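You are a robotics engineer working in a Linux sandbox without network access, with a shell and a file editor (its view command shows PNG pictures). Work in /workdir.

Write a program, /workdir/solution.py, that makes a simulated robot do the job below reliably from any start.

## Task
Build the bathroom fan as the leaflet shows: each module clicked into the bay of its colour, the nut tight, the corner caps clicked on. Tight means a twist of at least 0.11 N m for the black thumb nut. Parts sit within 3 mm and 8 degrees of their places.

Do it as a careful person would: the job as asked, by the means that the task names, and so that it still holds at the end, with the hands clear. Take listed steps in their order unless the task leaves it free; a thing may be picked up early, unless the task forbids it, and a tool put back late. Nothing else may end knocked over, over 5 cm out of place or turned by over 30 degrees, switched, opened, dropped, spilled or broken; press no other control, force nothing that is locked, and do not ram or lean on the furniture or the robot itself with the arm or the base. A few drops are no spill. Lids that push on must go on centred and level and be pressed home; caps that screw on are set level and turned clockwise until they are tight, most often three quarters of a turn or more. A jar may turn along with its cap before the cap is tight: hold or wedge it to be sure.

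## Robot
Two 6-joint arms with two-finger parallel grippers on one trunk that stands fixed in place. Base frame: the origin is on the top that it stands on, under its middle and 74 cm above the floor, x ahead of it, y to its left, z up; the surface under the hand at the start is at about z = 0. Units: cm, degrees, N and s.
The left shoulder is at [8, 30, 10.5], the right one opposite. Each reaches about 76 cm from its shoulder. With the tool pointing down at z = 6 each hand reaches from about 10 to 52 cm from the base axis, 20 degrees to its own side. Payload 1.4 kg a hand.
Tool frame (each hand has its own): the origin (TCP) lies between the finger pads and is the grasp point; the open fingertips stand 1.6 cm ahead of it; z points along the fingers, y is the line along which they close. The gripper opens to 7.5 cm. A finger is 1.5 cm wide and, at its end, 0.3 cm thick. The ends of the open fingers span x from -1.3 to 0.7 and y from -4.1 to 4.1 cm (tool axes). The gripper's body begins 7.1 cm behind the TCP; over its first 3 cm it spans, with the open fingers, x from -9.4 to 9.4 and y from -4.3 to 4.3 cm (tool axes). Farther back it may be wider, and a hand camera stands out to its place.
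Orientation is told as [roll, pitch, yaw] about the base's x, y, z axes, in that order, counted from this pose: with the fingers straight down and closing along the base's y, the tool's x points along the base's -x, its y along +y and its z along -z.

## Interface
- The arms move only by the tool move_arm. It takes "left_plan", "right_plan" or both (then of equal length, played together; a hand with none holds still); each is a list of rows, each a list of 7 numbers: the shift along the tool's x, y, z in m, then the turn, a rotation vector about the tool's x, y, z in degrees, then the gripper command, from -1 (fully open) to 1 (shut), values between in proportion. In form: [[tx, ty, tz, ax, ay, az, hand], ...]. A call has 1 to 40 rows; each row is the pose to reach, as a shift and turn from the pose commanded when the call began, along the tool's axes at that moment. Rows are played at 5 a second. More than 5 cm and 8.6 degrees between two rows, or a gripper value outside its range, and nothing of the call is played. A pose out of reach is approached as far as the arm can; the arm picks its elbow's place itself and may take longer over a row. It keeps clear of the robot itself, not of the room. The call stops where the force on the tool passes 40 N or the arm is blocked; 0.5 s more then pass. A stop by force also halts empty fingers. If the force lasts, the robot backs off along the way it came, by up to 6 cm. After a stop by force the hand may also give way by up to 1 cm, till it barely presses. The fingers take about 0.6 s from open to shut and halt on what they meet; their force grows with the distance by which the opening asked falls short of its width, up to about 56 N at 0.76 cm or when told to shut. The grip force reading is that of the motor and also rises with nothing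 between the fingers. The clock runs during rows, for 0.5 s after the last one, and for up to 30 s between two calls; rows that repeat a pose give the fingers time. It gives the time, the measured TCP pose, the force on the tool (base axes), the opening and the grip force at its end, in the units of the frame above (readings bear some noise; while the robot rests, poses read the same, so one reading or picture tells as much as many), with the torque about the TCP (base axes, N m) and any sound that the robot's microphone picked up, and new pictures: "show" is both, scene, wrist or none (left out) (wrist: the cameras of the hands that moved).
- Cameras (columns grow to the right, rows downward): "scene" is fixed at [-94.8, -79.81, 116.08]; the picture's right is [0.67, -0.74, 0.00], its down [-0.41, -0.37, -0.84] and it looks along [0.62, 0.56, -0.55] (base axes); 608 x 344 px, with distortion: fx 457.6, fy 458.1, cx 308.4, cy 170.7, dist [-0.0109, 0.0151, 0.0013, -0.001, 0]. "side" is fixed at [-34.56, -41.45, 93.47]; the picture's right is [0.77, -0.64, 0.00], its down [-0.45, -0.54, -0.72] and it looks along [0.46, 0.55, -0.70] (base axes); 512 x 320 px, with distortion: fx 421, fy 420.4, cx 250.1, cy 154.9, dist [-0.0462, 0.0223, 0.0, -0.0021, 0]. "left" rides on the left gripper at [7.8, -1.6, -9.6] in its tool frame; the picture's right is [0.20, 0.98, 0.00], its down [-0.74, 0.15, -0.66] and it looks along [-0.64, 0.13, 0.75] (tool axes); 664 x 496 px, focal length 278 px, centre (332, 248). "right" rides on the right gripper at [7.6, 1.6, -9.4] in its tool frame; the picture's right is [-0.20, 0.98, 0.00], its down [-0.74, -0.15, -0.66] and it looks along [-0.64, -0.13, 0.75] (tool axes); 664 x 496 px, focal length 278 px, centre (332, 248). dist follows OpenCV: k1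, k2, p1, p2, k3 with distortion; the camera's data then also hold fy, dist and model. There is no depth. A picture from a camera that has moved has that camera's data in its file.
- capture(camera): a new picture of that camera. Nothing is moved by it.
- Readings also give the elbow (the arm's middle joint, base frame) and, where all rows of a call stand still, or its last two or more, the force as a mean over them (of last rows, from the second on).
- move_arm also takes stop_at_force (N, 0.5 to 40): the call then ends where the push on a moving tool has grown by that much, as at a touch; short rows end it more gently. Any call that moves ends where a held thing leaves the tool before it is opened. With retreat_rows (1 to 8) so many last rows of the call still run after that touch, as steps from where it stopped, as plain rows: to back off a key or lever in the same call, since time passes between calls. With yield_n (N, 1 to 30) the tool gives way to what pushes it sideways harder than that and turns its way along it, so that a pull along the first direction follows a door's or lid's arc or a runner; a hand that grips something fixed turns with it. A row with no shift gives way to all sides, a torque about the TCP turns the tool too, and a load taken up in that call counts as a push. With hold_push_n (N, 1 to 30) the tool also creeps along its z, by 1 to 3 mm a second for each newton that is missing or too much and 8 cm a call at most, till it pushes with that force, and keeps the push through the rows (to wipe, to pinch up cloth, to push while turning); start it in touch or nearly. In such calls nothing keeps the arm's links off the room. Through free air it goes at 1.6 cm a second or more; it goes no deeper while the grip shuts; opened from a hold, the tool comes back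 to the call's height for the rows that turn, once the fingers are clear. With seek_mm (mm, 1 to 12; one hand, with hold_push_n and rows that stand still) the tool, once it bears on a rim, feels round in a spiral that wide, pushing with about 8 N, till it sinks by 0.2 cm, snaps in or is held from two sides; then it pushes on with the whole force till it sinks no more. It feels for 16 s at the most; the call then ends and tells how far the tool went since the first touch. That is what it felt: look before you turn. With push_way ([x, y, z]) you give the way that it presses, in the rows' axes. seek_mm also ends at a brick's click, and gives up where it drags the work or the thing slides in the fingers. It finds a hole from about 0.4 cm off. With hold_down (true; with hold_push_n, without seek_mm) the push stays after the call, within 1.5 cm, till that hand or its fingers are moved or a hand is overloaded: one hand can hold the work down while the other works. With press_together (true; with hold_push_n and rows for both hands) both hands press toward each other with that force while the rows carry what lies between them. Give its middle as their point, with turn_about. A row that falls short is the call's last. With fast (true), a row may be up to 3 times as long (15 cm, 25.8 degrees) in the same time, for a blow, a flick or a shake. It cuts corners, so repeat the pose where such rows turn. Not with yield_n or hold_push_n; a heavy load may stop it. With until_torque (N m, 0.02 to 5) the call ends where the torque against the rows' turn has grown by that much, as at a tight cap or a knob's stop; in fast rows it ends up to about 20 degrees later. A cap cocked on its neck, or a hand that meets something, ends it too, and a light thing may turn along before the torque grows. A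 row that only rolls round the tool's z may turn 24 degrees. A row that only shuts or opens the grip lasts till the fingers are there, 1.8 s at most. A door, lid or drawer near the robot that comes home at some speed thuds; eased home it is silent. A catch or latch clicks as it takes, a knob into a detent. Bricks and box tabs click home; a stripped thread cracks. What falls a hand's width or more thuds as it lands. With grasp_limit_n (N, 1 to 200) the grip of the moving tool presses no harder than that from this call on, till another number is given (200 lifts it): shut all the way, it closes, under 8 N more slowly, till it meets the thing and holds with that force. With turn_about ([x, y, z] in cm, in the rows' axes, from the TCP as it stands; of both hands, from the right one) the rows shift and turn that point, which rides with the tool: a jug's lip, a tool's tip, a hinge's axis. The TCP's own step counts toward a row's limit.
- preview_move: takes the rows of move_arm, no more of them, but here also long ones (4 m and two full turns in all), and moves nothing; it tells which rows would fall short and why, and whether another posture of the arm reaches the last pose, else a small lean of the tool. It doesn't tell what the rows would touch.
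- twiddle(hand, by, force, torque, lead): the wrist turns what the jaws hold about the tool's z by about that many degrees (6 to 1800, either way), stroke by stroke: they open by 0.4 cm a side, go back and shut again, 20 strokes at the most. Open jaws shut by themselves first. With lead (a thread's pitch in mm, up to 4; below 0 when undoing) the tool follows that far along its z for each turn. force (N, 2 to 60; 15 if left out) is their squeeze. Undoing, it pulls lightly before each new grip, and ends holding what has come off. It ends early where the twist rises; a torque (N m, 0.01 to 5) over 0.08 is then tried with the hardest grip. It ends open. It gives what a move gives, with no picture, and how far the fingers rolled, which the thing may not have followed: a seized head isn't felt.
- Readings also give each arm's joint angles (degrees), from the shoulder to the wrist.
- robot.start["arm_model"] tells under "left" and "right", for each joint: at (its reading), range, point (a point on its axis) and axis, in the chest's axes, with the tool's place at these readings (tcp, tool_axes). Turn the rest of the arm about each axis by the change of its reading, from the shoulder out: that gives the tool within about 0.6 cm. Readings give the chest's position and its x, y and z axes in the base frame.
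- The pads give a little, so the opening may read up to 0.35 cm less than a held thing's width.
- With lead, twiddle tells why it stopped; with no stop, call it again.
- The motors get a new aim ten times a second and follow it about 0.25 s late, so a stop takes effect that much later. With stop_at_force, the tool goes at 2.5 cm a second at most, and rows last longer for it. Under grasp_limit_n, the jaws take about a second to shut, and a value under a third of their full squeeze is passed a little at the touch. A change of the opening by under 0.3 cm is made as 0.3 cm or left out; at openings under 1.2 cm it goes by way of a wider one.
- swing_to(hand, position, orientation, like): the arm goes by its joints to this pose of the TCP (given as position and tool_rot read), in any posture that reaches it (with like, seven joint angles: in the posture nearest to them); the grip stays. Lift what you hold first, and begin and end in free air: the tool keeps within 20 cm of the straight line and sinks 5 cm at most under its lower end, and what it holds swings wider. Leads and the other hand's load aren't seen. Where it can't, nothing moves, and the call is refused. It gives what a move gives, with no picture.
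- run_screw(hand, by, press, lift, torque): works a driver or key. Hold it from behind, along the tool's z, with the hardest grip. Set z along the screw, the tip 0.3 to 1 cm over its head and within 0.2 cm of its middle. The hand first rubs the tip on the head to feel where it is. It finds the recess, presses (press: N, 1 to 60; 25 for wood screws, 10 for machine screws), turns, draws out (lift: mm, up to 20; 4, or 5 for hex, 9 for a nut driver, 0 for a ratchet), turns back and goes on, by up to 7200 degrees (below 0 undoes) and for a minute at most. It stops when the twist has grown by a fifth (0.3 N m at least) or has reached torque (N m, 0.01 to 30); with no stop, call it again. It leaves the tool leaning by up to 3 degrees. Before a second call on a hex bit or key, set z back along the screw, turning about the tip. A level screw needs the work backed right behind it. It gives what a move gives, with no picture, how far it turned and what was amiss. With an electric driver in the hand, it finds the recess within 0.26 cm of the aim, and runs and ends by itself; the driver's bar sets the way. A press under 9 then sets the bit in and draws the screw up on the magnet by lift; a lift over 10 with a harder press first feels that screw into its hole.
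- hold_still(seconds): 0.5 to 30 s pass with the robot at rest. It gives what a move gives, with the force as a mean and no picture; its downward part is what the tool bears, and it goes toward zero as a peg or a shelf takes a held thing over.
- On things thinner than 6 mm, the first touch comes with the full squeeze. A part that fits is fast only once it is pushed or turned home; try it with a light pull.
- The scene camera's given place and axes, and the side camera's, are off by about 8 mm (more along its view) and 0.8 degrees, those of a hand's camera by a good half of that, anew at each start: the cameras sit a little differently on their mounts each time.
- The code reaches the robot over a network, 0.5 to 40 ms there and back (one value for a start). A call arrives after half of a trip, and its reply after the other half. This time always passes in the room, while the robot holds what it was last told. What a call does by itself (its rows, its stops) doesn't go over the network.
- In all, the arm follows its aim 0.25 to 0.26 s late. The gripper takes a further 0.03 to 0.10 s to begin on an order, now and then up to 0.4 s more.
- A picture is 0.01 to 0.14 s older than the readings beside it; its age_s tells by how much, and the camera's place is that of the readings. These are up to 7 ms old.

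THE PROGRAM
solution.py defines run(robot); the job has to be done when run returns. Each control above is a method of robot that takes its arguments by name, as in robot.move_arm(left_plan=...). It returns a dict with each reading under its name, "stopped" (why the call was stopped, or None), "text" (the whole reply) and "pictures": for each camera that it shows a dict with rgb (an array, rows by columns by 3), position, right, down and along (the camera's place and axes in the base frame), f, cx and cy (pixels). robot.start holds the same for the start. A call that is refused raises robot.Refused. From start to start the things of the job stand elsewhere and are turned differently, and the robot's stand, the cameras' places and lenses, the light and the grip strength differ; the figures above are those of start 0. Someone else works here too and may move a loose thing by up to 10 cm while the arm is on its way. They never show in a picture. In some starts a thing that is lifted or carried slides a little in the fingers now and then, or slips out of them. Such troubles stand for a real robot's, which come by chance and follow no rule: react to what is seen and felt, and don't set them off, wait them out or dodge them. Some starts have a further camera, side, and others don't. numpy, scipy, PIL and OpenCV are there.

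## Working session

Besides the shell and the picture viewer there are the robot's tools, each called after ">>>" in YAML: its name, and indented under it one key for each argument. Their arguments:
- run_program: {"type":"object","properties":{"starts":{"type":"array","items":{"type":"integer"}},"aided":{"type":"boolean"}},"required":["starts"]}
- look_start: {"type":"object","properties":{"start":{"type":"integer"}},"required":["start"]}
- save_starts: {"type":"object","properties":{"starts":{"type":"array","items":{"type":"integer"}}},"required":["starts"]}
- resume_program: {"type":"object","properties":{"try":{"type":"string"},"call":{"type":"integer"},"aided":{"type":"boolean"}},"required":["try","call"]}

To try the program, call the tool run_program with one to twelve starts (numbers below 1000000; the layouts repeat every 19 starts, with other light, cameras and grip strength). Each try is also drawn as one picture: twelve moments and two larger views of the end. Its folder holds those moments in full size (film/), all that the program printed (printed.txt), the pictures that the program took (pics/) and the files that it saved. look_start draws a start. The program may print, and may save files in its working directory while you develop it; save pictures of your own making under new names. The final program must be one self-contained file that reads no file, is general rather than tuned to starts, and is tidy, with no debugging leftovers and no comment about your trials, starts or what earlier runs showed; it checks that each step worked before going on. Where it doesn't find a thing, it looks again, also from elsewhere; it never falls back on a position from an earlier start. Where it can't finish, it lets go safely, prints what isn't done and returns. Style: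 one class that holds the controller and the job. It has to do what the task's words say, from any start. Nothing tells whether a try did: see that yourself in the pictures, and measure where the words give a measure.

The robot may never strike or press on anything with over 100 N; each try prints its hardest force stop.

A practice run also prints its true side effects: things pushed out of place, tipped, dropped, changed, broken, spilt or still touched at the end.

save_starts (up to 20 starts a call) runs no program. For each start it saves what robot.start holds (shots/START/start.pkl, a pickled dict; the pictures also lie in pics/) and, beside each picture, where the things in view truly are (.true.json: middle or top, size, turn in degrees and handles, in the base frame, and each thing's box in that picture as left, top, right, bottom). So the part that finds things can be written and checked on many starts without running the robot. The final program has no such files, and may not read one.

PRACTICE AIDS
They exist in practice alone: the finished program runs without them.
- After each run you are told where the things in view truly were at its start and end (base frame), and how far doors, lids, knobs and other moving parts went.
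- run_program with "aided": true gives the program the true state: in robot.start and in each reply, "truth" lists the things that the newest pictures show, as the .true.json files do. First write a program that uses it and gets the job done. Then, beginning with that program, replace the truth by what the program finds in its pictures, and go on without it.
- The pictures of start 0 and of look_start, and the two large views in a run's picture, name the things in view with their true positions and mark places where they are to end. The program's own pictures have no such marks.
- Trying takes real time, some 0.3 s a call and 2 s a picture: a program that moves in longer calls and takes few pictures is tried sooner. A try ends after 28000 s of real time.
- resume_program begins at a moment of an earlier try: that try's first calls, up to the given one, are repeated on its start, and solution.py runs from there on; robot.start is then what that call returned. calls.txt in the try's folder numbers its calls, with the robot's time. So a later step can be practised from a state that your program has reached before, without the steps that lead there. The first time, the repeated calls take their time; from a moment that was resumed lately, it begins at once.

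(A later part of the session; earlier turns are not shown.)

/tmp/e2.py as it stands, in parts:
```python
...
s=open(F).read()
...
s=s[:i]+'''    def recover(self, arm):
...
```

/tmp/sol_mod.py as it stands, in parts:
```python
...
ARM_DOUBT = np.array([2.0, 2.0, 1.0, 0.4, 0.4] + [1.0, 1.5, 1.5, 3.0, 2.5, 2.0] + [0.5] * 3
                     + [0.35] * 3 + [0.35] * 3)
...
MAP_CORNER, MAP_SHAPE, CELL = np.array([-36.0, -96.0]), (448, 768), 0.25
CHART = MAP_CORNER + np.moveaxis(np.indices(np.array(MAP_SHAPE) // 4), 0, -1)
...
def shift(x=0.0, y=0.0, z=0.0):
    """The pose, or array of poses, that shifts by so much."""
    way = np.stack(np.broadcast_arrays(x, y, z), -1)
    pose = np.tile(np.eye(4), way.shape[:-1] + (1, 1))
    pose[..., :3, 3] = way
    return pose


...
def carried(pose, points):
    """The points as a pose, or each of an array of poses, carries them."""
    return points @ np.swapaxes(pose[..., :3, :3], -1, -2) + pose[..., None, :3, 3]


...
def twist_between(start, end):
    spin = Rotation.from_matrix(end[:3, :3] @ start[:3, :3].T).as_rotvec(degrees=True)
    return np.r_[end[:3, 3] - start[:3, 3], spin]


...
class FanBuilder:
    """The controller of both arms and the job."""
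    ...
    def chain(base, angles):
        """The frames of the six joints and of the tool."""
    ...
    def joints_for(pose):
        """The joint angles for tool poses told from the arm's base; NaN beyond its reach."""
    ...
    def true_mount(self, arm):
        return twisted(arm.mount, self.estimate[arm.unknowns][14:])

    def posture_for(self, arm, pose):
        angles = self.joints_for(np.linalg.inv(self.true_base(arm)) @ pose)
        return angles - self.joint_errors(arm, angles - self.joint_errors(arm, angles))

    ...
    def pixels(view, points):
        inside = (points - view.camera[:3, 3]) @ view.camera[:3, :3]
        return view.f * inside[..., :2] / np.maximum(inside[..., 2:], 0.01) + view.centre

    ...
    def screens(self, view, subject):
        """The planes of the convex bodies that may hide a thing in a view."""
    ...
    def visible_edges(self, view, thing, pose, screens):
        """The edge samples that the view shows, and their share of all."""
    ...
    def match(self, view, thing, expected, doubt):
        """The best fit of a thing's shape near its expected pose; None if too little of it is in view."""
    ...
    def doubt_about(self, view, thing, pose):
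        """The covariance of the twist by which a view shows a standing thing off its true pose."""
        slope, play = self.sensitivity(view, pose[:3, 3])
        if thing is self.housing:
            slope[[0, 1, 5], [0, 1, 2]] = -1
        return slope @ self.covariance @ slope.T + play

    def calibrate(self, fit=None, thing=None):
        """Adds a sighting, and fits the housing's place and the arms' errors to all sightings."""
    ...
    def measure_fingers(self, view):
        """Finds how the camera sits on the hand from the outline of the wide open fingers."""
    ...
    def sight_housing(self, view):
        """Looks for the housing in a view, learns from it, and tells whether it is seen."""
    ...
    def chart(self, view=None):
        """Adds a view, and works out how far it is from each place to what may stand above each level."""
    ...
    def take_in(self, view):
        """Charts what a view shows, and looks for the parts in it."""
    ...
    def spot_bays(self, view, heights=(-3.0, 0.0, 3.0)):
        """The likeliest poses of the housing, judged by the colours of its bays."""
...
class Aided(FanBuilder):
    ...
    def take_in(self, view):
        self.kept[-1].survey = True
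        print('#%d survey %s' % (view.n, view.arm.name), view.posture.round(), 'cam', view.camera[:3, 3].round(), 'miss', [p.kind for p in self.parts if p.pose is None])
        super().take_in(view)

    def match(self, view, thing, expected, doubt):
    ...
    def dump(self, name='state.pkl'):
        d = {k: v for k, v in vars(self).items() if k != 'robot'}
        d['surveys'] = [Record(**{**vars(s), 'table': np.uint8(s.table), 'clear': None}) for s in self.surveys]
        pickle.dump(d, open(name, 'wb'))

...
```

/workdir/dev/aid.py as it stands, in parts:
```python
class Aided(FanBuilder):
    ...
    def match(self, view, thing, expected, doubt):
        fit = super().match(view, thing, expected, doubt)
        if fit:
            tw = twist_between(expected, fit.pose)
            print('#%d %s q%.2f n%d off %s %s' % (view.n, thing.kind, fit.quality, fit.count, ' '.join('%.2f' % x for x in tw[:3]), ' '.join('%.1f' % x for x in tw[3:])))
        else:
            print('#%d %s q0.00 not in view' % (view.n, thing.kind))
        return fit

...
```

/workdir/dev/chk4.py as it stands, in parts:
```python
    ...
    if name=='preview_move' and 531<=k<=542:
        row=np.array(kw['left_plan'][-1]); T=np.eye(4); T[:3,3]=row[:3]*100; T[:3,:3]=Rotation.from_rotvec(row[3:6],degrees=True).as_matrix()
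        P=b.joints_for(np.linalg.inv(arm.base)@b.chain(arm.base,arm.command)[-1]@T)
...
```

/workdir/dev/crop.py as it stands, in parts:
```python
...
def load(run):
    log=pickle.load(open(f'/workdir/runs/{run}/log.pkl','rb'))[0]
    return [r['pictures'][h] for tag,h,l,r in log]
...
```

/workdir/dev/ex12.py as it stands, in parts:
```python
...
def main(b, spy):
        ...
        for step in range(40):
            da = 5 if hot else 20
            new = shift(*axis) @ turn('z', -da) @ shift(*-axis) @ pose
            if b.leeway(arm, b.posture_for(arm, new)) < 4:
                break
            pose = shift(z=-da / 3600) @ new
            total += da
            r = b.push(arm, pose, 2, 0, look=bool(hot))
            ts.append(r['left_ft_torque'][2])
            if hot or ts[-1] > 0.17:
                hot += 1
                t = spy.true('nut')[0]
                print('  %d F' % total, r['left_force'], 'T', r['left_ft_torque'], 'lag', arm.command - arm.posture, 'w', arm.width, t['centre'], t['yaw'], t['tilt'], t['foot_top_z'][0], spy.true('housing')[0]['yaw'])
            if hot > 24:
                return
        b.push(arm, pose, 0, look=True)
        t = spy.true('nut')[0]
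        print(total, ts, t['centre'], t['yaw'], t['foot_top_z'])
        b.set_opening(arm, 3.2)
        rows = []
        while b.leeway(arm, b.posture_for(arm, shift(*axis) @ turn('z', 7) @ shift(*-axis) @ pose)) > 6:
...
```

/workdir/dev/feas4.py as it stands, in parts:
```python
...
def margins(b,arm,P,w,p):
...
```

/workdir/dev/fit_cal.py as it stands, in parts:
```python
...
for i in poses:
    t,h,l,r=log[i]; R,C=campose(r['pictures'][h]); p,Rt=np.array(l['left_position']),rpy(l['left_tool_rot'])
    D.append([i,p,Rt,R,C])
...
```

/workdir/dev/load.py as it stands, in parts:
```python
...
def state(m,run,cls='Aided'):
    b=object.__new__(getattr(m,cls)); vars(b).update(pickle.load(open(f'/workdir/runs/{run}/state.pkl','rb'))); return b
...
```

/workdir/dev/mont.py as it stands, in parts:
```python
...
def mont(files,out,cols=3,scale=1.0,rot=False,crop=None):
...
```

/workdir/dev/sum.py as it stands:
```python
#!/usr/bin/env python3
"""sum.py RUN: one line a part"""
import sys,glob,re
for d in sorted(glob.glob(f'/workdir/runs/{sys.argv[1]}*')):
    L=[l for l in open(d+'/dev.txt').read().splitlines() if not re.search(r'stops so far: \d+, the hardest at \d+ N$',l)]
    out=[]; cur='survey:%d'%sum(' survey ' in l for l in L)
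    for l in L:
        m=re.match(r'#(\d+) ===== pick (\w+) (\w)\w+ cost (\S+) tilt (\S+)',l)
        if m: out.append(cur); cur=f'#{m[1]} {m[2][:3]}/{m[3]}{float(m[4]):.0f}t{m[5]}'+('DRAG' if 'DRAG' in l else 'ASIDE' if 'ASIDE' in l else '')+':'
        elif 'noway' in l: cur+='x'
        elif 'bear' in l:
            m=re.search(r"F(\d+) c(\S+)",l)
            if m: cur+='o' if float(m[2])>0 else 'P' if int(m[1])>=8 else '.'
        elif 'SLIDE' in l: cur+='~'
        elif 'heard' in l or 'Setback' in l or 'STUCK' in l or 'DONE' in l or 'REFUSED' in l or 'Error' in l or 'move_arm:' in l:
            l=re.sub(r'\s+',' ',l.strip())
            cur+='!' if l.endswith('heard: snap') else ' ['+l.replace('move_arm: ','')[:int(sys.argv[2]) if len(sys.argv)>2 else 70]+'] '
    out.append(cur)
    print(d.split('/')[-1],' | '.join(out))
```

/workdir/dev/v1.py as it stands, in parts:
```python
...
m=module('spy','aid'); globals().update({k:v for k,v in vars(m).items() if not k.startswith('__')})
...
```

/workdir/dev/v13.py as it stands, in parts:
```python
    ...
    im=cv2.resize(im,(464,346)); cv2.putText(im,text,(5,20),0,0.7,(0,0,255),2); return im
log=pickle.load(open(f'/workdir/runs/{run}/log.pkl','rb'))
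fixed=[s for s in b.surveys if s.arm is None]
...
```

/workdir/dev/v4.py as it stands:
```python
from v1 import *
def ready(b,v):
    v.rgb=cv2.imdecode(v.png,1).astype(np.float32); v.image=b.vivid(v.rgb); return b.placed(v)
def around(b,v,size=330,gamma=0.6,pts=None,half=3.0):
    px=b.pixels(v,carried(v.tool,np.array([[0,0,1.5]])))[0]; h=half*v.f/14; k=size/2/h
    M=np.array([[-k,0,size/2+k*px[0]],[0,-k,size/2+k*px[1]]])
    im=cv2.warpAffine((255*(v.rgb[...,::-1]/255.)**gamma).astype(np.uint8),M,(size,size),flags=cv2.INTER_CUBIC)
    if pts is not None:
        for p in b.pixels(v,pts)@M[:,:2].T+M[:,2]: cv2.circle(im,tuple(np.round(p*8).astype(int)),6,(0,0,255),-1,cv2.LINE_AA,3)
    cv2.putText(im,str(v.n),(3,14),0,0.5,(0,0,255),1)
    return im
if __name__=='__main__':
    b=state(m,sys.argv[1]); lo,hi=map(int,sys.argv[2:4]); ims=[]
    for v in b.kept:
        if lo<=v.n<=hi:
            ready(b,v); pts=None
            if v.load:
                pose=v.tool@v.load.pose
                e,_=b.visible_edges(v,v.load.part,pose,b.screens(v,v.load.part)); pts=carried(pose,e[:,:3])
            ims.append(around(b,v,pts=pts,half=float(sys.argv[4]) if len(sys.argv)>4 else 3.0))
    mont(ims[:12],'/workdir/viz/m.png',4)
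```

View /workdir/viz/m.png

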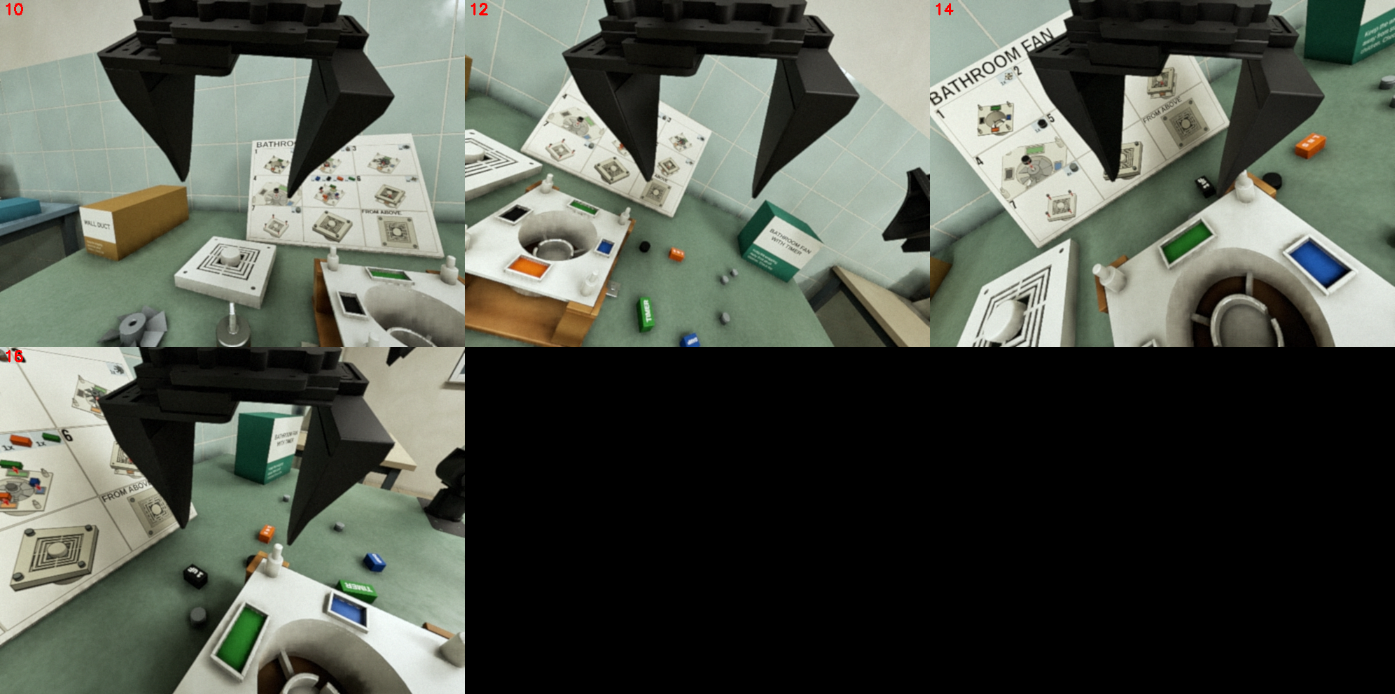

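```bash
cd /workdir/dev; cat > cal1.py <<'EOF'
"""cal1.py RUN [nonotice] : replays the first surveys' calibration with the current code"""
from v4 import *
import io,contextlib,os
def replay(run,notice=True,count=8,verbose=True):
    b=state(m,run); final=b.estimate.copy(); S=b.surveys; kept=[v for v in b.kept if v.survey][:count]; b.kept=None
    for p in b.parts: p.pose,p.fitted=None,False
    b.housing.pose=None; b.sightings=[]; b.leads=[]; b.estimate=b.estimate*0; b.covariance=np.diag(np.r_[[1e3]*3,ARM_DOUBT**2,ARM_DOUBT**2])
    for a in b.arms: a.fingers=[]; a.known=False
    b.surveys=[s for s in S if s.arm is None or s.n==0]; b.chart(); out=[]
    b.robot=Record(true=lambda k:None,housing0=None,n=0)
    for v in kept:
        if v.arm is not kept[0].arm: break
        v=ready(b,Record(**vars(v))); buf=io.StringIO()
        with contextlib.redirect_stdout(buf):
            b.measure_fingers(v); ok=b.sight_housing(v); e1=b.estimate.copy()
            FanBuilder.take_in(b,v) if notice else b.chart(v)
        out.append(ok)
        if verbose:
            print(v.n,ok,[l.split(' off')[0][-10:] for l in buf.getvalue().splitlines() if 'housing' in l],e1[:3].round(1),e1[v.arm.unknowns][:11].round(1))
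            if np.abs(e1-b.estimate).max()>0.3: print('     after parts',b.estimate[:3].round(1),b.estimate[v.arm.unknowns][:11].round(1))
    return b,out,final
if __name__=='__main__':
    replay(sys.argv[1],len(sys.argv)<3)
EOF
python3 cal1.py 039_start136; echo; python3 cal1.py 039_start136 no
```

```text
10 False [' q0.24 n55', ' q0.21 n55', ' q0.30 n64'] [0. 0. 0.] [0. 0. 0. 0. 0. 0. 0. 0. 0. 0. 0.]
12 True ['q0.80 n254'] [ 25.4  22.5 -95.6] [-2.6 -0.6 -0.3 -0.  -0.1 -0.1 -0.6 -1.  -5.5  2.1 -1.5]
14 False [' q0.16 n37'] [ 25.4  22.6 -95.6] [-2.5 -0.6 -0.4 -0.  -0.1 -0.1 -0.7 -0.9 -5.3  2.2 -1.5]
     after parts [ 25.2  21.6 -99.2] [-3.  -0.1 -0.2  0.1 -0.3 -0.   0.  -0.9 -6.5 -0.7 -4. ]
16 False [' q0.12 n26'] [ 25.2  21.6 -99.2] [-3.  -0.1 -0.2  0.1 -0.3 -0.   0.  -0.9 -6.5 -0.7 -4. ]
18 False [' q0.16 n23'] [ 25.2  21.6 -99.2] [-3.  -0.1 -0.3  0.1 -0.3 -0.   0.  -1.  -6.4 -0.7 -4. ]
20 False [' q0.16 n27'] [ 25.2  21.6 -99.2] [-3.  -0.1 -0.3  0.  -0.3 -0.   0.  -1.  -6.4 -0.7 -4. ]
22 False [' q0.15 n21'] [ 25.2  21.6 -99.2] [-3.  -0.1 -0.3  0.  -0.3 -0.   0.  -1.  -6.4 -0.7 -4. ]
24 False [' q0.20 n40'] [ 25.2  21.6 -99.2] [-3.  -0.1 -0.3  0.  -0.3 -0.   0.  -1.  -6.4 -0.7 -4. ]

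10 False [' q0.24 n55', ' q0.21 n55', ' q0.30 n64'] [0. 0. 0.] [0. 0. 0. 0. 0. 0. 0. 0. 0. 0. 0.]
12 True ['q0.80 n254'] [ 25.4  22.5 -95.6] [-2.6 -0.6 -0.3 -0.  -0.1 -0.1 -0.6 -1.  -5.5  2.1 -1.5]
14 False [' q0.26 n36'] [ 25.4  22.5 -95.7] [-2.6 -0.6 -0.3 -0.  -0.1 -0.1 -0.6 -1.  -5.5  2.1 -1.5]
16 False [' q0.32 n59'] [ 25.4  22.5 -95.7] [-2.6 -0.6 -0.3 -0.  -0.1 -0.1 -0.6 -1.  -5.5  2.1 -1.5]
18 False [' q0.30 n39'] [ 25.4  22.5 -95.7] [-2.6 -0.6 -0.3 -0.  -0.1 -0.1 -0.6 -1.  -5.5  2.1 -1.5]
20 False [' q0.27 n47'] [ 25.4  22.5 -95.7] [-2.6 -0.6 -0.3 -0.  -0.1 -0.1 -0.6 -1.  -5.5  2.1 -1.5]
22 False [' q0.17 n26'] [ 25.4  22.5 -95.7] [-2.6 -0.6 -0.3 -0.  -0.1 -0.1 -0.6 -1.  -5.5  2.1 -1.5]
24 False [' q0.31 n57'] [ 25.4  22.5 -95.7] [-2.6 -0.6 -0.3 -0.  -0.1 -0.1 -0.6 -1.  -5.5  2.1 -1.5]
```

```bash
cd /workdir/dev; cat > /tmp/c.py <<'EOF'
from cal1 import *
b,out,final=replay('039_start136',False,2,False)
kept=[v for v in state(m,'039_start136').kept if v.survey][:9]
for v in kept:
    v=Record(**vars(v)); v.arm=b.arms[0]; v=ready(b,v); res=[]
    D=b.doubt_about(v,b.housing,b.housing.pose); print(v.n,'sd',np.sqrt(np.diag(D)).round(1))
    with contextlib.redirect_stdout(io.StringIO()):
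        for k in (2,6,15): res.append((f'x{k}',b.match(v,b.housing,b.housing.pose,k*D)))
        for s,p in b.spot_bays(v): res.append((f'bays {s:.1f}',b.match(v,b.housing,p,np.diag([0.8, 0.8, 1.5, 2.5, 2.5, 3.0]) ** 2)))
        res.append(('wide',b.match(v,b.housing,b.housing.pose,np.diag([1.5,1.5,1.5,3,3,3.])**2)))
    for n,f in res:
        if f and f.quality>0.5: print('   ',n,'q%.2f n%d'%(f.quality,f.count),twist_between(b.housing.pose,f.pose).round(1))
EOF
PYTHONPATH=. python3 /tmp/c.py; grep -h "^left\|^right" ../runs/039_start1{26,27,28,29,30}/dev.txt | head -12
```

```text
Traceback (most recent call last):
  File "/tmp/c.py", line 1, in <module>
    from cal1 import *
  File "/workdir/dev/cal1.py", line 2, in <module>
    from v4 import *
  File "/workdir/dev/v4.py", line 1, in <module>
    from v1 import *
  File "/workdir/dev/v1.py", line 2, in <module>
    m=module('spy','aid'); globals().update({k:v for k,v in vars(m).items() if not k.startswith('__')})
  File "/workdir/dev/load.py", line 7, in module
    spec=importlib.util.spec_from_file_location('sol_mod','/tmp/sol_mod.py'); m=importlib.util.module_from_spec(spec); sys.modules['sol_mod']=m; spec.loader.exec_module(m); return m
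                                                                                                                                                 ~~~~~~~~~~~~~~~~~~~~~~~^^^
  File "/tmp/sol_mod.py", line 11, in <module>
    import cv2
ModuleNotFoundError: No module named 'cv2'
```

```bash
cd /workdir/dev; cp /tmp/c.py c2.py; python3 c2.py; cat > c3.py <<'EOF'
from v4 import *
import os
E=[]
for d in sorted(glob.glob('/workdir/runs/03[5789]_*')):
    b=state(m,os.path.basename(d))
    for a in b.arms:
        if sum(s.view.arm is a and s.thing is b.housing for s in b.sightings)>3: E.append(np.r_[a.side,b.estimate[a.unknowns]])
E=np.array(E); print(len(E))
for s in (1,-1): print('mean',E[E[:,0]==s,1:].mean(0).round(1)); print('sd  ',E[E[:,0]==s,1:].std(0).round(1)); print('max ',np.abs(E[E[:,0]==s,1:]).max(0).round(1))
print('prior',ARM_DOUBT)
EOF
python3 c3.py
```

```text
10 sd [0.5 0.9 0.3 0.8 0.8 0.4]
    x2 q0.70 n117 [-0.3  3.7 -0.6  2.3  1.3  4.1]
    x6 q0.70 n115 [-0.4  3.7 -0.5  2.5  1.4  4.4]
    x15 q0.70 n116 [-0.4  3.7 -0.5  2.6  1.4  4.4]
    bays 1.4 q0.72 n118 [-0.3  3.7 -0.6  2.5  1.4  4.5]
    wide q0.70 n116 [-0.4  3.7 -0.5  2.6  1.5  4.5]
12 sd [0.3 0.3 0.2 0.3 0.3 0.4]
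    x2 q0.80 n254 [-0.1  0.  -0.   0.   0.1  0. ]
    x6 q0.80 n254 [-0.1  0.  -0.   0.   0.1 -0. ]
    x15 q0.80 n254 [-0.1  0.  -0.   0.   0.1 -0. ]
    bays 2.6 q0.68 n216 [-0.2 -0.   0.1 -0.6 -0.9 -0.1]
    bays 2.4 q0.80 n254 [-0.1  0.  -0.   0.   0.1  0. ]
    bays 2.4 q0.79 n252 [-0.1  0.  -0.   0.   0.1 -0. ]
    wide q0.80 n255 [-0.1  0.  -0.   0.   0.1 -0. ]
14 sd [0.6 0.5 0.3 0.9 1.4 0.7]
    x15 q0.96 n181 [ 1.9  3.6  0.4  2.3 -1.1  3.7]
    bays 2.0 q0.96 n181 [ 1.9  3.6  0.4  2.3 -1.1  3.7]
    bays 1.9 q0.96 n181 [ 1.9  3.6  0.4  2.3 -1.1  3.7]
    bays 1.8 q0.96 n181 [ 1.9  3.6  0.4  2.3 -1.1  3.7]
    wide q0.96 n181 [ 1.9  3.6  0.4  2.3 -1.1  3.7]
16 sd [0.4 0.5 0.3 1.3 0.7 0.6]
    x6 q0.87 n136 [ 2.   3.4 -0.1  2.1 -1.9  3.8]
    x15 q0.87 n136 [ 2.   3.4 -0.1  2.1 -1.9  3.8]
    bays 1.8 q0.88 n137 [ 2.   3.5 -0.   2.1 -1.9  3.8]
    bays 1.7 q0.88 n138 [ 2.   3.5 -0.   2.1 -1.9  3.8]
    bays 1.7 q0.87 n136 [ 2.   3.5 -0.   2.1 -1.9  3.8]
    wide q0.88 n137 [ 2.   3.4 -0.   2.1 -1.9  3.8]
18 sd [0.4 0.5 0.3 0.6 1.2 0.5]
    x15 q0.98 n123 [ 2.7  2.3  0.9  1.1 -2.9  4.1]
    bays 1.6 q0.98 n123 [ 2.7  2.3  0.9  1.  -2.9  4.1]
    wide q0.98 n123 [ 2.7  2.3  0.9  1.  -2.9  4.1]
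20 sd [0.5 0.4 0.4 0.7 1.3 0.6]
    x15 q0.88 n98 [ 3.1  1.9  1.  -0.2 -3.1  3.5]
    bays 1.6 q0.92 n97 [ 3.1  1.8  0.9 -0.6 -2.6  3.6]
    wide q0.92 n97 [ 3.1  1.8  0.9 -0.6 -2.6  3.5]
22 sd [0.4 0.4 0.3 1.2 0.7 0.6]
    x6 q0.98 n92 [ 2.4  3.1  0.1  1.5 -2.4  3.9]
    x15 q0.98 n92 [ 2.4  3.1  0.2  1.5 -2.5  3.9]
    wide q0.60 n59 [ 2.8  2.  -1.2 -3.  -2.9  4.4]
24 sd [0.4 0.5 0.2 0.9 0.7 0.5]
    x6 q0.82 n120 [ 2.2  3.7  0.   2.1 -2.4  4.7]
    x15 q0.82 n120 [ 2.2  3.7  0.1  2.1 -2.4  4.7]
    bays 1.5 q0.82 n120 [ 2.2  3.7  0.   2.1 -2.4  4.7]
    bays 1.5 q0.84 n122 [ 2.2  3.7  0.1  2.1 -2.4  4.7]
    bays 1.5 q0.83 n121 [ 2.2  3.7  0.1  2.1 -2.4  4.7]
    wide q0.84 n123 [ 2.2  3.7  0.1  2.1 -2.4  4.7]
26 sd [0.8 0.7 0.4 0.8 0.6 0.4]
48
mean [ 0.4  0.1 -0.4  0.1 -0.8  0.   0.5 -0.3  1.2 -0.3  0.7  0.1  0.1  0.1  0.1 -0.1 -0.  -0.1 -0.1 -0. ]
sd   [1.  0.4 0.2 0.2 0.3 0.2 0.3 0.4 2.4 1.4 1.7 0.1 0.1 0.2 0.3 0.3 0.4 0.3 0.3 0.1]
max  [2.6 0.9 0.8 0.5 1.4 0.8 1.4 1.  5.8 3.5 4.1 0.3 0.4 0.8 0.8 0.7 1.3 0.6 0.7 0.3]
mean [ 0.4 -0.  -0.2 -0.3 -0.5 -0.1  0.2 -0.1  1.1 -0.3  0.5  0.2  0.1  0.3 -0.  -0.1 -0.2  0.1  0.1  0.1]
sd   [0.3 0.2 0.2 0.1 0.2 0.2 0.3 0.5 1.  0.8 0.4 0.1 0.1 0.1 0.3 0.3 0.5 0.2 0.2 0.1]
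max  [0.8 0.3 0.6 0.5 1.  0.4 0.5 1.  2.5 1.6 1.2 0.5 0.2 0.5 0.6 0.5 0.8 0.5 0.4 0.2]
prior [2.   2.   1.   0.4  0.4  1.   1.5  1.5  3.   2.5  2.   0.5  0.5  0.5  0.35 0.35 0.35 0.35 0.35 0.35]
```

```bash
cd /workdir/dev; cat > c2.py <<'EOF'
from cal1 import *
run='039_start136'
log=pickle.load(open(f'/workdir/runs/{run}/log.pkl','rb'))
for n in (10,12,14):
    name,kw,r=log[n]; print(n,name,len(kw['left_plan']),r['clock'],r['left_position'],r['left_tool_rot'],r['left_force'],r['left_ft_torque'],r['left_joint angles'],r['pictures']['left']['age_s']); print(np.array(kw['left_plan'])[-4:].round(3))
b,out,final=replay(run,False,0,False) if 0 else (state(m,run),0,0)
kept=[v for v in b.kept if v.arm is b.arms[0] and v.n<200 and (v.survey or v.n in (62,63,64))]; b.kept=None
b.sightings=[]; b.estimate*=0; b.covariance=np.diag(np.r_[[1e3]*3,ARM_DOUBT**2,ARM_DOUBT**2]); b.housing.pose=None
for p in b.parts: p.pose=None
for v in [v for v in kept if v.n!=12 and v.n!=10]+[v for v in kept if v.n in (10,12)]:
    v=ready(b,Record(**vars(v)))
    with contextlib.redirect_stdout(io.StringIO()):
        if b.sightings:
            f=b.match(v,b.housing,b.housing.pose,np.diag([1.5,1.5,1.5,3,3,3.])**2); sd=np.sqrt(np.diag(b.doubt_about(v,b.housing,b.housing.pose)))
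            txt='%d %s '%(v.n,v.posture.round())+('q%.2f n%d %s sd %s'%(f.quality,f.count,twist_between(b.housing.pose,f.pose).round(1),sd.round(1)) if f else '-')
            if f and f.quality>0.65 and f.count>60 and v.n!=12: b.calibrate(f,b.housing)
        else: b.sight_housing(v); txt='first'
    print(txt)
print(b.estimate[:3],b.estimate[b.arms[0].unknowns])
EOF
python3 c2.py
```

```text
10 move_arm 14 12.5 [18.95, 39.97, 22.48] [5.9, -34.8, 0.9] [-1.1, 1.1, 1.6] [0.05, -0.03, 0.05] [-48.9, -37.4, 0.0, 108.7, 79.5, 69.3, -40.6] 0.038
[[ 0.11 -0.12  0.   42.11  3.48 59.39 -1.  ]
 [ 0.12 -0.12 -0.   46.2   3.08 64.61 -1.  ]
 [ 0.14 -0.13 -0.   50.35  2.57 69.77 -1.  ]
 [ 0.14 -0.13 -0.   50.35  2.57 69.77 -1.  ]]
12 move_arm 12 17.0 [14.38, 15.57, 26.52] [-24.8, -23.8, -6.2] [1.6, 2.7, -2.5] [0.06, 0.04, -0.08] [45.9, -35.3, 0.0, 99.0, 82.8, 84.9, 35.9] 0.022
[[-0.01 -0.2  -0.06 28.02  7.02  2.15 -1.  ]
 [-0.   -0.22 -0.07 30.81  8.76  2.48 -1.  ]
 [ 0.01 -0.24 -0.09 33.51 10.72  2.84 -1.  ]
 [ 0.01 -0.24 -0.09 33.51 10.72  2.84 -1.  ]]
14 move_arm 11 25.4 [34.46, 24.83, 14.47] [22.0, 5.1, -38.6] [-0.1, -0.1, 0.0] [0.01, 0.03, 0.07] [25.1, 10.5, 0.0, 92.4, 76.6, 112.6, -14.5] 0.041
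[[ -0.11   0.14   0.11 -34.96  20.08  27.39  -1.  ]
 [ -0.12   0.16   0.12 -37.61  24.74  30.63  -1.  ]
 [ -0.12   0.18   0.13 -39.77  29.75  33.8   -1.  ]
 [ -0.12   0.18   0.13 -39.77  29.75  33.8   -1.  ]]
first
16 [-13.  12.  87.  80. -14. -57.] q0.88 n137 [-0.3 -0.3  0.1 -0.   0.3  0.1] sd [0.5 0.2 0.2 0.4 1.3 0.4]
18 [-57. -15. 125.  57.  22. -67.] q0.98 n123 [ 0.2 -0.3  0.1 -0.3 -0.5 -0.2] sd [0.3 0.3 0.2 0.5 0.4 0.4]
20 [ -63.  -17.  113.   83.    5. -106.] q0.87 n97 [ 0.1 -0.1  0.1 -0.6 -0.3 -0. ] sd [0.2 0.3 0.1 0.4 0.4 0.3]
22 [-26.   5.  90.  81. -12. -70.] q0.97 n91 [-0.2 -0.1 -0.  -0.1  0.2  0.3] sd [0.2 0.2 0.1 0.3 0.3 0.3]
24 [-11.  -5.  93.  75. -19. -83.] q0.83 n121 [-0.   0.   0.1 -0.2 -0.   0.2] sd [0.2 0.2 0.1 0.3 0.4 0.3]
26 [-43.  22.  84.  49. -18. -62.] -
28 [-75.  -8.  94.  82. -17. -43.] -
46 [  1.   6. 110.  39. -24.  85.] q0.88 n105 [ 0.1 -0.3  0.1 -0.4 -0.2 -0.2] sd [0.2 0.2 0.1 0.4 0.4 0.4]
48 [ 43. -10. 114.  52.  15.  82.] -
62 [-23. -11. 117.  73.  -8. -57.] q0.81 n224 [-0.3  0.  -0.3  0.7  1.1 -0.2] sd [0.2 0.2 0.1 0.3 0.3 0.3]
63 [-22. -12. 118.  73.  -9. -58.] q0.84 n228 [-0.2 -0.  -0.2  0.5  0.7 -0.2] sd [0.2 0.1 0.1 0.3 0.3 0.3]
64 [-22. -12. 118.  73.  -9. -58.] q0.82 n226 [-0.2  0.  -0.2  0.4  0.6 -0.1] sd [0.2 0.1 0.1 0.3 0.3 0.3]
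111 [ -2.  -2.  97.  81. -16.   2.] q0.90 n276 [-0.  -0.2  0.1 -0.1 -0.1 -0. ] sd [0.2 0.2 0.1 0.3 0.3 0.3]
114 [ 84. -25. 112.  79.   6.  37.] -
177 [ 81. -25. 112.  77.  -8. -18.] -
10 [ 49. -37. 109.  80. -21. -41.] q0.70 n116 [-0.1  0.4  1.   0.2 -0.6 -0.7] sd [0.2 0.3 0.2 0.4 0.4 0.3]
12 [-46. -35.  99.  83.  -5.  36.] q0.80 n254 [-2.8 -3.2 -0.3 -1.4  2.2 -4.9] sd [0.2 0.2 0.1 0.3 0.3 0.3]
[ 26.62  25.24 -91.04] [-2.5   0.25  0.4   0.04 -0.11 -0.28 -0.23  0.48 -6.47 -0.14  0.18  0.9  -0.02  0.27  0.86  0.01 -0.17 -0.23  0.03  0.13]
```

```bash
cd /workdir/dev; cat >> c2.py <<'EOF'
v=ready(b,Record(**vars([v for v in kept if v.n==12][0])))
im=v.rgb[...,::-1].astype(np.uint8).copy(); im=cv2.resize(im,None,fx=1.6,fy=1.6)
with contextlib.redirect_stdout(io.StringIO()): f=b.match(v,b.housing,b.housing.pose,np.diag([1.5,1.5,1.5,3,3,3.])**2)
for pose,col in ((b.housing.pose,(0,0,255)),(f.pose,(0,255,0))):
    e,_=b.visible_edges(v,b.housing,pose,b.screens(v,b.housing))
    for p in b.pixels(v,carried(pose,e[:,:3])): cv2.circle(im,tuple((p*1.6).round().astype(int)),1,col,-1)
for xy in ((23.8,8.9),(38.2,4.2),(21.4,1.0),(37.1,11.7),(39.8,-12.5),(36.4,-8.7),(27.3,-6.8)):
    p=b.pixels(v,np.array([[*xy,0.9]]))[0]; cv2.circle(im,tuple((p*1.6).round().astype(int)),4,(0,0,255),-1)
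cv2.imwrite('/workdir/viz/m.png',im[::-1,::-1])
cam=b.housing.pose@np.linalg.inv(np.linalg.solve(v.camera,f.pose)); tool=cam@np.linalg.inv(b.true_mount(v.arm))
print('true posture',b.posture_for(v.arm,tool).round(1),'read',v.posture.round(1))
p=log[12][2]['pictures']['left']; print({k:x for k,x in p.items()}); print(log[12][2]['text'][:900])
EOF
python3 c2.py | tail -22 | cut -c1-330
```

```text
{'position': array([ 3.7 , 19.29, 31.93]), 'right': array([ 0.08,  0.89, -0.46]), 'down': array([0.5 , 0.36, 0.79]), 'along': array([ 0.86, -0.29, -0.42]), 'f': 278.4, 'cx': 332.0, 'cy': 248.0, 'age_s': 0.022}
clock: 17.0
left_position: [14.38, 15.57, 26.52]
left_tool_rot: [-24.8, -23.8, -6.2]
left_force: [1.6, 2.7, -2.5]
left_ft_torque: [0.06, 0.04, -0.08]
left_width: 7.49
left_grip_force: 0.1
left_joint angles: [45.9, -35.3, 0.0, 99.0, 82.8, 84.9, 35.9]
left_elbow: [-3.21, 39.51, 31.99]
right_position: [28.34, -25.27, 30.95]
right_tool_rot: [0.1, -38.8, 11.3]
right_force: [0.3, 0.3, 1.3]
right_ft_torque: [-0.01, 0.05, -0.03]
right_width: 7.49
right_grip_force: 0.1
right_joint angles: [12.2, -20.5, 0.0, 81.3, 80.4, 90.5, 0.7]
right_elbow: [-1.09, -31.5, 35.19]
left joints allow a turn about the tool's z of: [190.0, -80.0]
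chest position: [0.02, 0.01, 10.49]
chest axes: [[1.0, 0.0, 0.0], [0.0, 1.0, 0.0], [0.0, 0.0, 1.0]]
head pan, tilt: [27.0, 54.7]
```

View /workdir/viz/m.png

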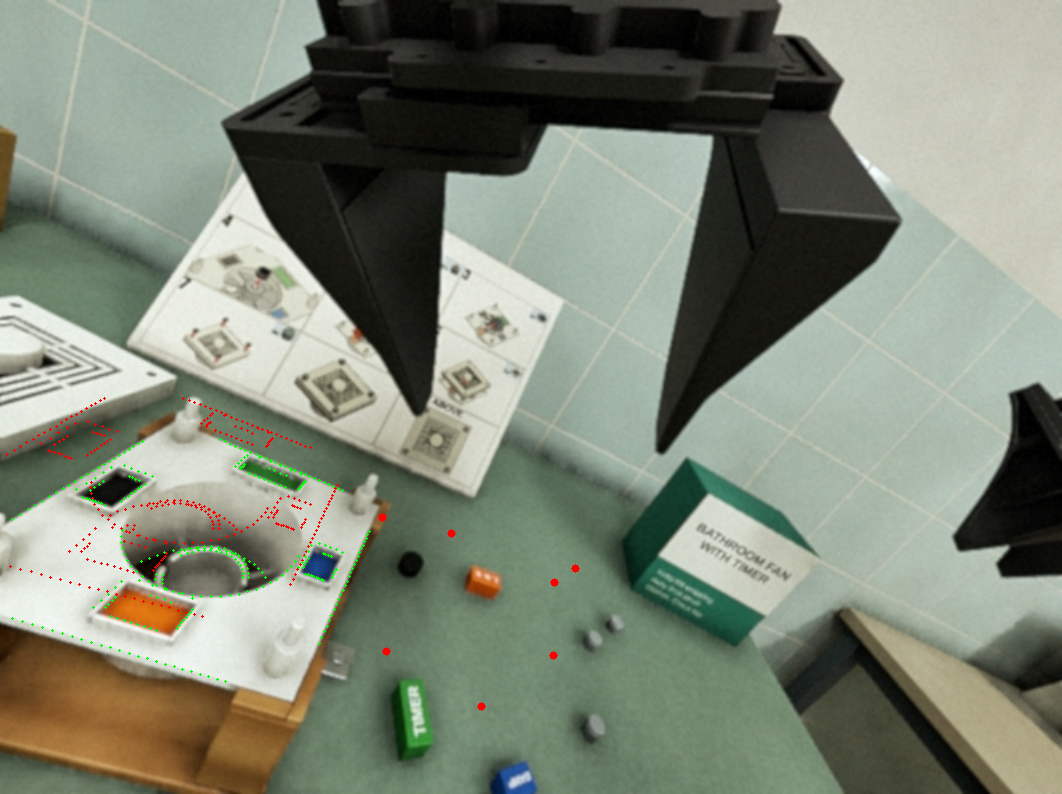

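```bash
cd /workdir/dev; python3 c2.py | grep "true posture"; python3 - <<'EOF'
import pickle,numpy as np
log=pickle.load(open('/workdir/runs/039_start136/log.pkl','rb'))
for n in range(0,15):
    name,kw,r=log[n]
    if isinstance(r,dict) and 'left_position' in r: print(n,name,[len(v) for k,v in kw.items() if 'plan' in k],r.get('clock'),r['left_joint angles'],r['left_force'],[l for l in r['text'].splitlines() if 'head' in l])
    else: print(n,name)
EOF
```

```text
true posture [-37.8 -35.3  99.7  81.8  -5.2  31.8] read [-45.8 -35.3  99.   82.8  -5.2  35.8]
0 start [] 0.0 [0.5, 25.6, 0.0, 72.2, 82.8, 89.7, 0.7] [0.5, 0.2, 0.5] ['head pan, tilt: [27.0, 54.7]']
1 swing_to [] 1.5 [0.5, 25.6, 0.0, 72.2, 82.8, 89.7, 0.7] [0.0, 0.3, -0.2] ['head pan, tilt: [27.0, 54.7]']
2 preview_move
3 move_arm [16] 5.4 [-88.8, -27.7, 0.0, 85.8, 80.3, 91.0, 0.6] [3.3, 0.3, 0.8] ['head pan, tilt: [27.0, 54.7]']
4 swing_to [] 6.2 [-89.5, -27.7, 0.0, 85.8, 80.3, 90.4, 0.3] [2.6, -0.7, 1.0] ['head pan, tilt: [27.0, 54.7]']
5 preview_move
6 move_arm [7] 8.2 [-89.5, -27.7, 0.0, 85.8, 80.3, 90.4, 0.3] [2.4, 0.0, 1.5] ['head pan, tilt: [27.0, 54.7]']
7 capture
8 capture
9 preview_move
10 move_arm [14] 12.5 [-48.9, -37.4, 0.0, 108.7, 79.5, 69.3, -40.6] [-1.1, 1.1, 1.6] ['head pan, tilt: [27.0, 54.7]']
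11 preview_move
12 move_arm [12] 17.0 [45.9, -35.3, 0.0, 99.0, 82.8, 84.9, 35.9] [1.6, 2.7, -2.5] ['head pan, tilt: [27.0, 54.7]']
13 preview_move
14 move_arm [11] 25.4 [25.1, 10.5, 0.0, 92.4, 76.6, 112.6, -14.5] [-0.1, -0.1, 0.0] ['head pan, tilt: [27.0, 54.7]']
```

```bash
cd /workdir/dev; cat > c4.py <<'EOF'
"""c4.py RUNS: outlier pictures among the views that follow a travel"""
from v4 import *
import os,io,contextlib
from multiprocessing import Pool
def one(d):
    run=os.path.basename(d)
    if run.endswith('136'): return []
    b=state(m,run); kept=b.kept; b.kept=None; log=pickle.load(open(d+'/log.pkl','rb')); out=[]
    for p in b.parts: p.pose,p.fitted=None,False
    for v in kept:
        if not v.survey or v.n>70: continue
        v=ready(b,Record(**vars(v)))
        e,share=b.visible_edges(v,b.housing,b.housing.pose,b.screens(v,b.housing))
        if share<0.3 or np.linalg.norm(v.camera[:3,3]-b.housing.pose[:3,3])>45: continue
        with contextlib.redirect_stdout(io.StringIO()):
            f=b.match(v,b.housing,b.housing.pose,2*b.doubt_about(v,b.housing,b.housing.pose))
            if f is None: continue
            if f.quality<0.6:
                g=b.match(v,b.housing,b.housing.pose,np.diag([1.5,1.5,1.5,3,3,3.])**2); f=g if g and g.quality>f.quality else f
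        tool=b.housing.pose@np.linalg.inv(np.linalg.solve(v.camera,f.pose))@np.linalg.inv(b.true_mount(v.arm))
        plan=np.array(log[v.n][1][v.arm.name+'_plan']); r=log[v.n][2]
        P=b.chain(v.arm.base,v.posture)[-1]; R=[shift(*(100*x[:3])) for x in plan[-3:]]
        for M,x in zip(R,plan[-3:]): M[:3,:3]=Rotation.from_rotvec(x[3:6],degrees=True).as_matrix()
        prev=b.joints_for(np.linalg.inv(v.arm.base)@P@np.linalg.inv(R[-1])@R[0])
        out.append((run,v.n,f.quality,b.posture_for(v.arm,tool)-v.posture,v.posture-prev,r['pictures'][v.arm.name]['age_s'],len(plan),twist_between(b.housing.pose,f.pose)))
    return out
if __name__=='__main__':
    cv2.setNumThreads(1)
    with Pool(2) as P: O=sum(P.map(one,sorted(sum((glob.glob(f'/workdir/runs/{a}') for a in sys.argv[1:]),[])),1),[])
    pickle.dump(O,open('/tmp/c4.pkl','wb')); print(len(O))
    for o in O:
        if o[2]<0.6 or np.abs(o[7][:3]).max()>0.9: print(o[0],o[1],'q%.2f'%o[2],o[3].round(1),'last step',o[4].round(1),o[5],o[6])
    G=[o for o in O if o[2]>0.7]; e=np.array([o[3] for o in G]); s=np.array([o[4] for o in G])
    for k in range(6): print(k,'slope',np.polyfit(s[:,k],e[:,k],1).round(3),'sd',e[:,k].std().round(2),'max step',np.abs(s[:,k]).max().round(1))
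EOF
time OMP_NUM_THREADS=1 OPENBLAS_NUM_THREADS=1 python3 c4.py '035*' '037*' '038*' '039*'
```

```text
360
035_start105 35 q0.71 [-0.4 -1.1  0.3  3.2 -1.9  1.7] last step [ 3.5  0.2 -0.4 -4.2  1.7 -3.4] 0.104 6
035_start108 37 q0.70 [-3.   1.2 -1.6  4.2  2.1  1.2] last step [ 1.7 -3.4  3.5 -2.1  1.8  3.2] 0.042 5
035_start108 39 q0.67 [-2.5  0.6 -0.9  3.4  1.8  1. ] last step [ 2.8  1.4 -2.  -0.3 -5.  -5.6] 0.02 4
037_start107 25 q0.47 [ 0.2 -0.  -0.2  0.5  0.6 -0.4] last step [ 0.8  5.8  0.5 -5.2 -0.7  0.8] 0.036 6
037_start108 32 q0.55 [-1.7  2.7 -3.5  3.9 -2.3  2.4] last step [ 4.2  1.4  0.7 -1.5  3.2 -4.5] 0.031 9
038_start122 11 q0.59 [ 0.4  0.1 -0.2  0.1 -0.2 -0.1] last step [-8.5  3.  -1.1  0.1  3.3  8.2] 0.041 13
038_start124 38 q0.76 [  0.7  14.  -25.3  15.4  -1.9   3. ] last step [-3.   5.4 -5.4 -0.4 -1.7  2. ] 0.037 11
039_start127 42 q0.97 [-2.1 -2.4  6.2 -0.8  1.5  2. ] last step [ 0.  0. -0.  0.  0. -0.] 0.046 2
039_start127 51 q0.76 [-2.1  nan  nan  nan  1.5  1.5] last step [ 1.4  0.7 -1.2  1.   1.3  5.3] 0.043 11
039_start132 33 q0.64 [ 1.6  0.7  1.3 -4.1 -1.7  0.7] last step [ 3.1 -1.6 -1.4  4.5  2.3  1.5] 0.043 5
0 slope [-0.03 -0.07] sd 0.37 max step 9.0
1 slope [nan nan] sd nan max step 7.5
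2 slope [nan nan] sd nan max step 8.2
3 slope [nan nan] sd nan max step 8.3
4 slope [-0.01  0.03] sd 0.29 max step 5.9
5 slope [-0.01  0.05] sd 0.33 max step 8.7
real	0m25.199s
user	0m43.142s
sys	0m3.411s
```

```bash
cd /workdir/dev; python3 - <<'EOF'
from v4 import *
run='039_start136'
log=pickle.load(open(f'/workdir/runs/{run}/log.pkl','rb')); last=None
for n,(name,kw,r) in enumerate(log):
    if isinstance(r,dict) and r.get('truth') and r.get('pictures'):
        t=[t for t in r['truth'] if t['name']=='fan carton']
        if t and (last is None or np.abs(np.subtract(t[0]['centre'],last)).max()>0.3): print(n,t[0]['centre'],t[0].get('size'),r['right_position'],r['right_tool_rot']); last=t[0]['centre']
        if t: seen=n
print('last seen',seen)
b=state(m,run)
ims=[]
for k in range(4):
    t=np.uint8((b.margins[k]>0)*200); t=cv2.cvtColor(cv2.resize(t[::-1,::-1],None,fx=2,fy=2,interpolation=0),8)
    p=(np.array(CHART.shape[:2])-1-(np.array([52,-27])-MAP_CORNER))*2; cv2.circle(t,(int(p[1]),int(p[0])),3,(0,0,255),-1); ims.append(t)
mont(ims,'/workdir/viz/m.png',4)
EOF
grep -n -B3 -A6 "stopped" ../runs/039_start135/dev.txt | grep -v " q[01]\." | cut -c1-250; python3 sum.py 039 150 | grep -i "start\|setb\|noway\|DRAG\|ASIDE\|thud" | cut -c1-150 | head -50
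```

```text
0 [52.0, -26.9, 8.5] [17.0, 11.0, 17.0] [38.81, -22.22, 13.02] [-0.5, -0.6, 0.3]
395 [54.0, -36.9, 8.5] [17.0, 11.0, 17.0] [46.6, -28.51, 18.88] [-11.0, -18.0, -4.9]
last seen 405
749-#616 survey left [-65. -21. 124.  73.  20. -32.] cam [14. 27. 22.] miss ['cap']
752:  #619 move_arm: stopped in row 10 (left hand): the force on the tool passed its limit at 47 N (the readings are from after the stop); the commanded pose is now the measured one
753-#616 ===== pick cap left cost 15.8 tilt 27 w 0.0 t=1195 [12.57 26.35] -> DRAG [-1.31 -9.91  0.  ]
754:Setback: the arm was stopped on its way
756-#621 ===== pick cap left cost 15.8 tilt 27 w 0.0 t=1209 [12.57 26.35] -> DRAG [-1.31 -9.91  0.  ]
758-#637 survey left [-85. -18. 113.  82.  16.  59.] cam [-3. 14. 22.] miss ['cap']
039_start125 survey:18 [#1 swing_to: heard: thud]  | #34 mot/l3t10:..P | #52 imp/l2t5:...P | #70 nut/l1t0:..oPxxx | #414 blu/r5t15:..oo.PP!P | #440 bl
039_start126 survey:12 | #29 mot/l5t10:.o.P | #52 imp/l0t0:....P | #73 nut/l3t0:..P | #402 blu/l0t0: [Setback: the blue part isn't where it was]  | #4
039_start127 survey:27 | #61 mot/l2t10:..P | #82 imp/l2t0:....P | #103 nut/l0t0:..oP | #431 blu/l0t0: [Setback: the blue part has moved]  | #433 blu/l
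039_start128 survey:13 | #37 mot/l3t10:..P | #59 imp/l3t0:....P | #82 nut/l1t0:..oo.oo.oo.P | #426 blu/l0t0:..o.PP!P | #451 bla/l0t0:..o.P!P | #474 or
039_start129 survey:15 | #35 mot/l3t10:..P | #57 imp/l0t0:....P | #78 nut/l0t0:..oP | #405 blu/l1t0:..o.PP!P | #431 bla/l15t15:..o.P!P | #457 ora/l7t2
039_start130 survey:11 | #37 mot/l4t10:..P | #59 imp/l0t0:....P | #80 nut/l0t0:..P | #406 blu/l1t0:...P!P | #430 bla/l1t0:..o.P!P | #455 ora/l1t0:..oo
039_start131 survey:94 | #142 mot/l3t10:~..P | #162 imp/l0t0:....P | #184 nut/l1t0:..P | #511 blu/l2t0:...PP!Pxxxx | #662 bla/l22t31DRAG: | #678 bla/l
039_start132 survey:16 | #49 mot/l6t10:.o.P | #74 imp/l0t0:.o...P | #96 nut/l4t0:..oo.oo.oo.P | #438 blu/l1t0:..ooPP!P | #462 bla/l2t0:..ooP!P | #486 
039_start133 survey:16 | #43 mot/l3t10: [Setback: the motor part isn't where it was]  | #51 mot/l5t10:.o.P | #71 imp/l0t0:....P | #93 nut/l0t0:..oP | 
039_start134 survey:20 | #32 mot/l3t10:..P | #54 imp/l3t5:.o...P | #77 nut/l1t0:..Pxxxxxxxxxxxxxxxxxxxx | #421 blu/l7t22DRAG: [Setback: the blue part 
039_start135 survey:17 | #32 mot/l5t10:~...P | #52 imp/l0t0:....P | #73 nut/l0t0:..oo.oo.P | #411 blu/l3t15:...PPPP! | #435 bla/l0t0:...P!P | #458 ora
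039_start136 survey:102 | #48 mot/l4t10:.oo.oo.oo.oo.oo [Setback: the motor part doesn't go in] . | #114 mot/l3t10:~~.oo.oo.oo.oo.oo [Setback: the mot
```

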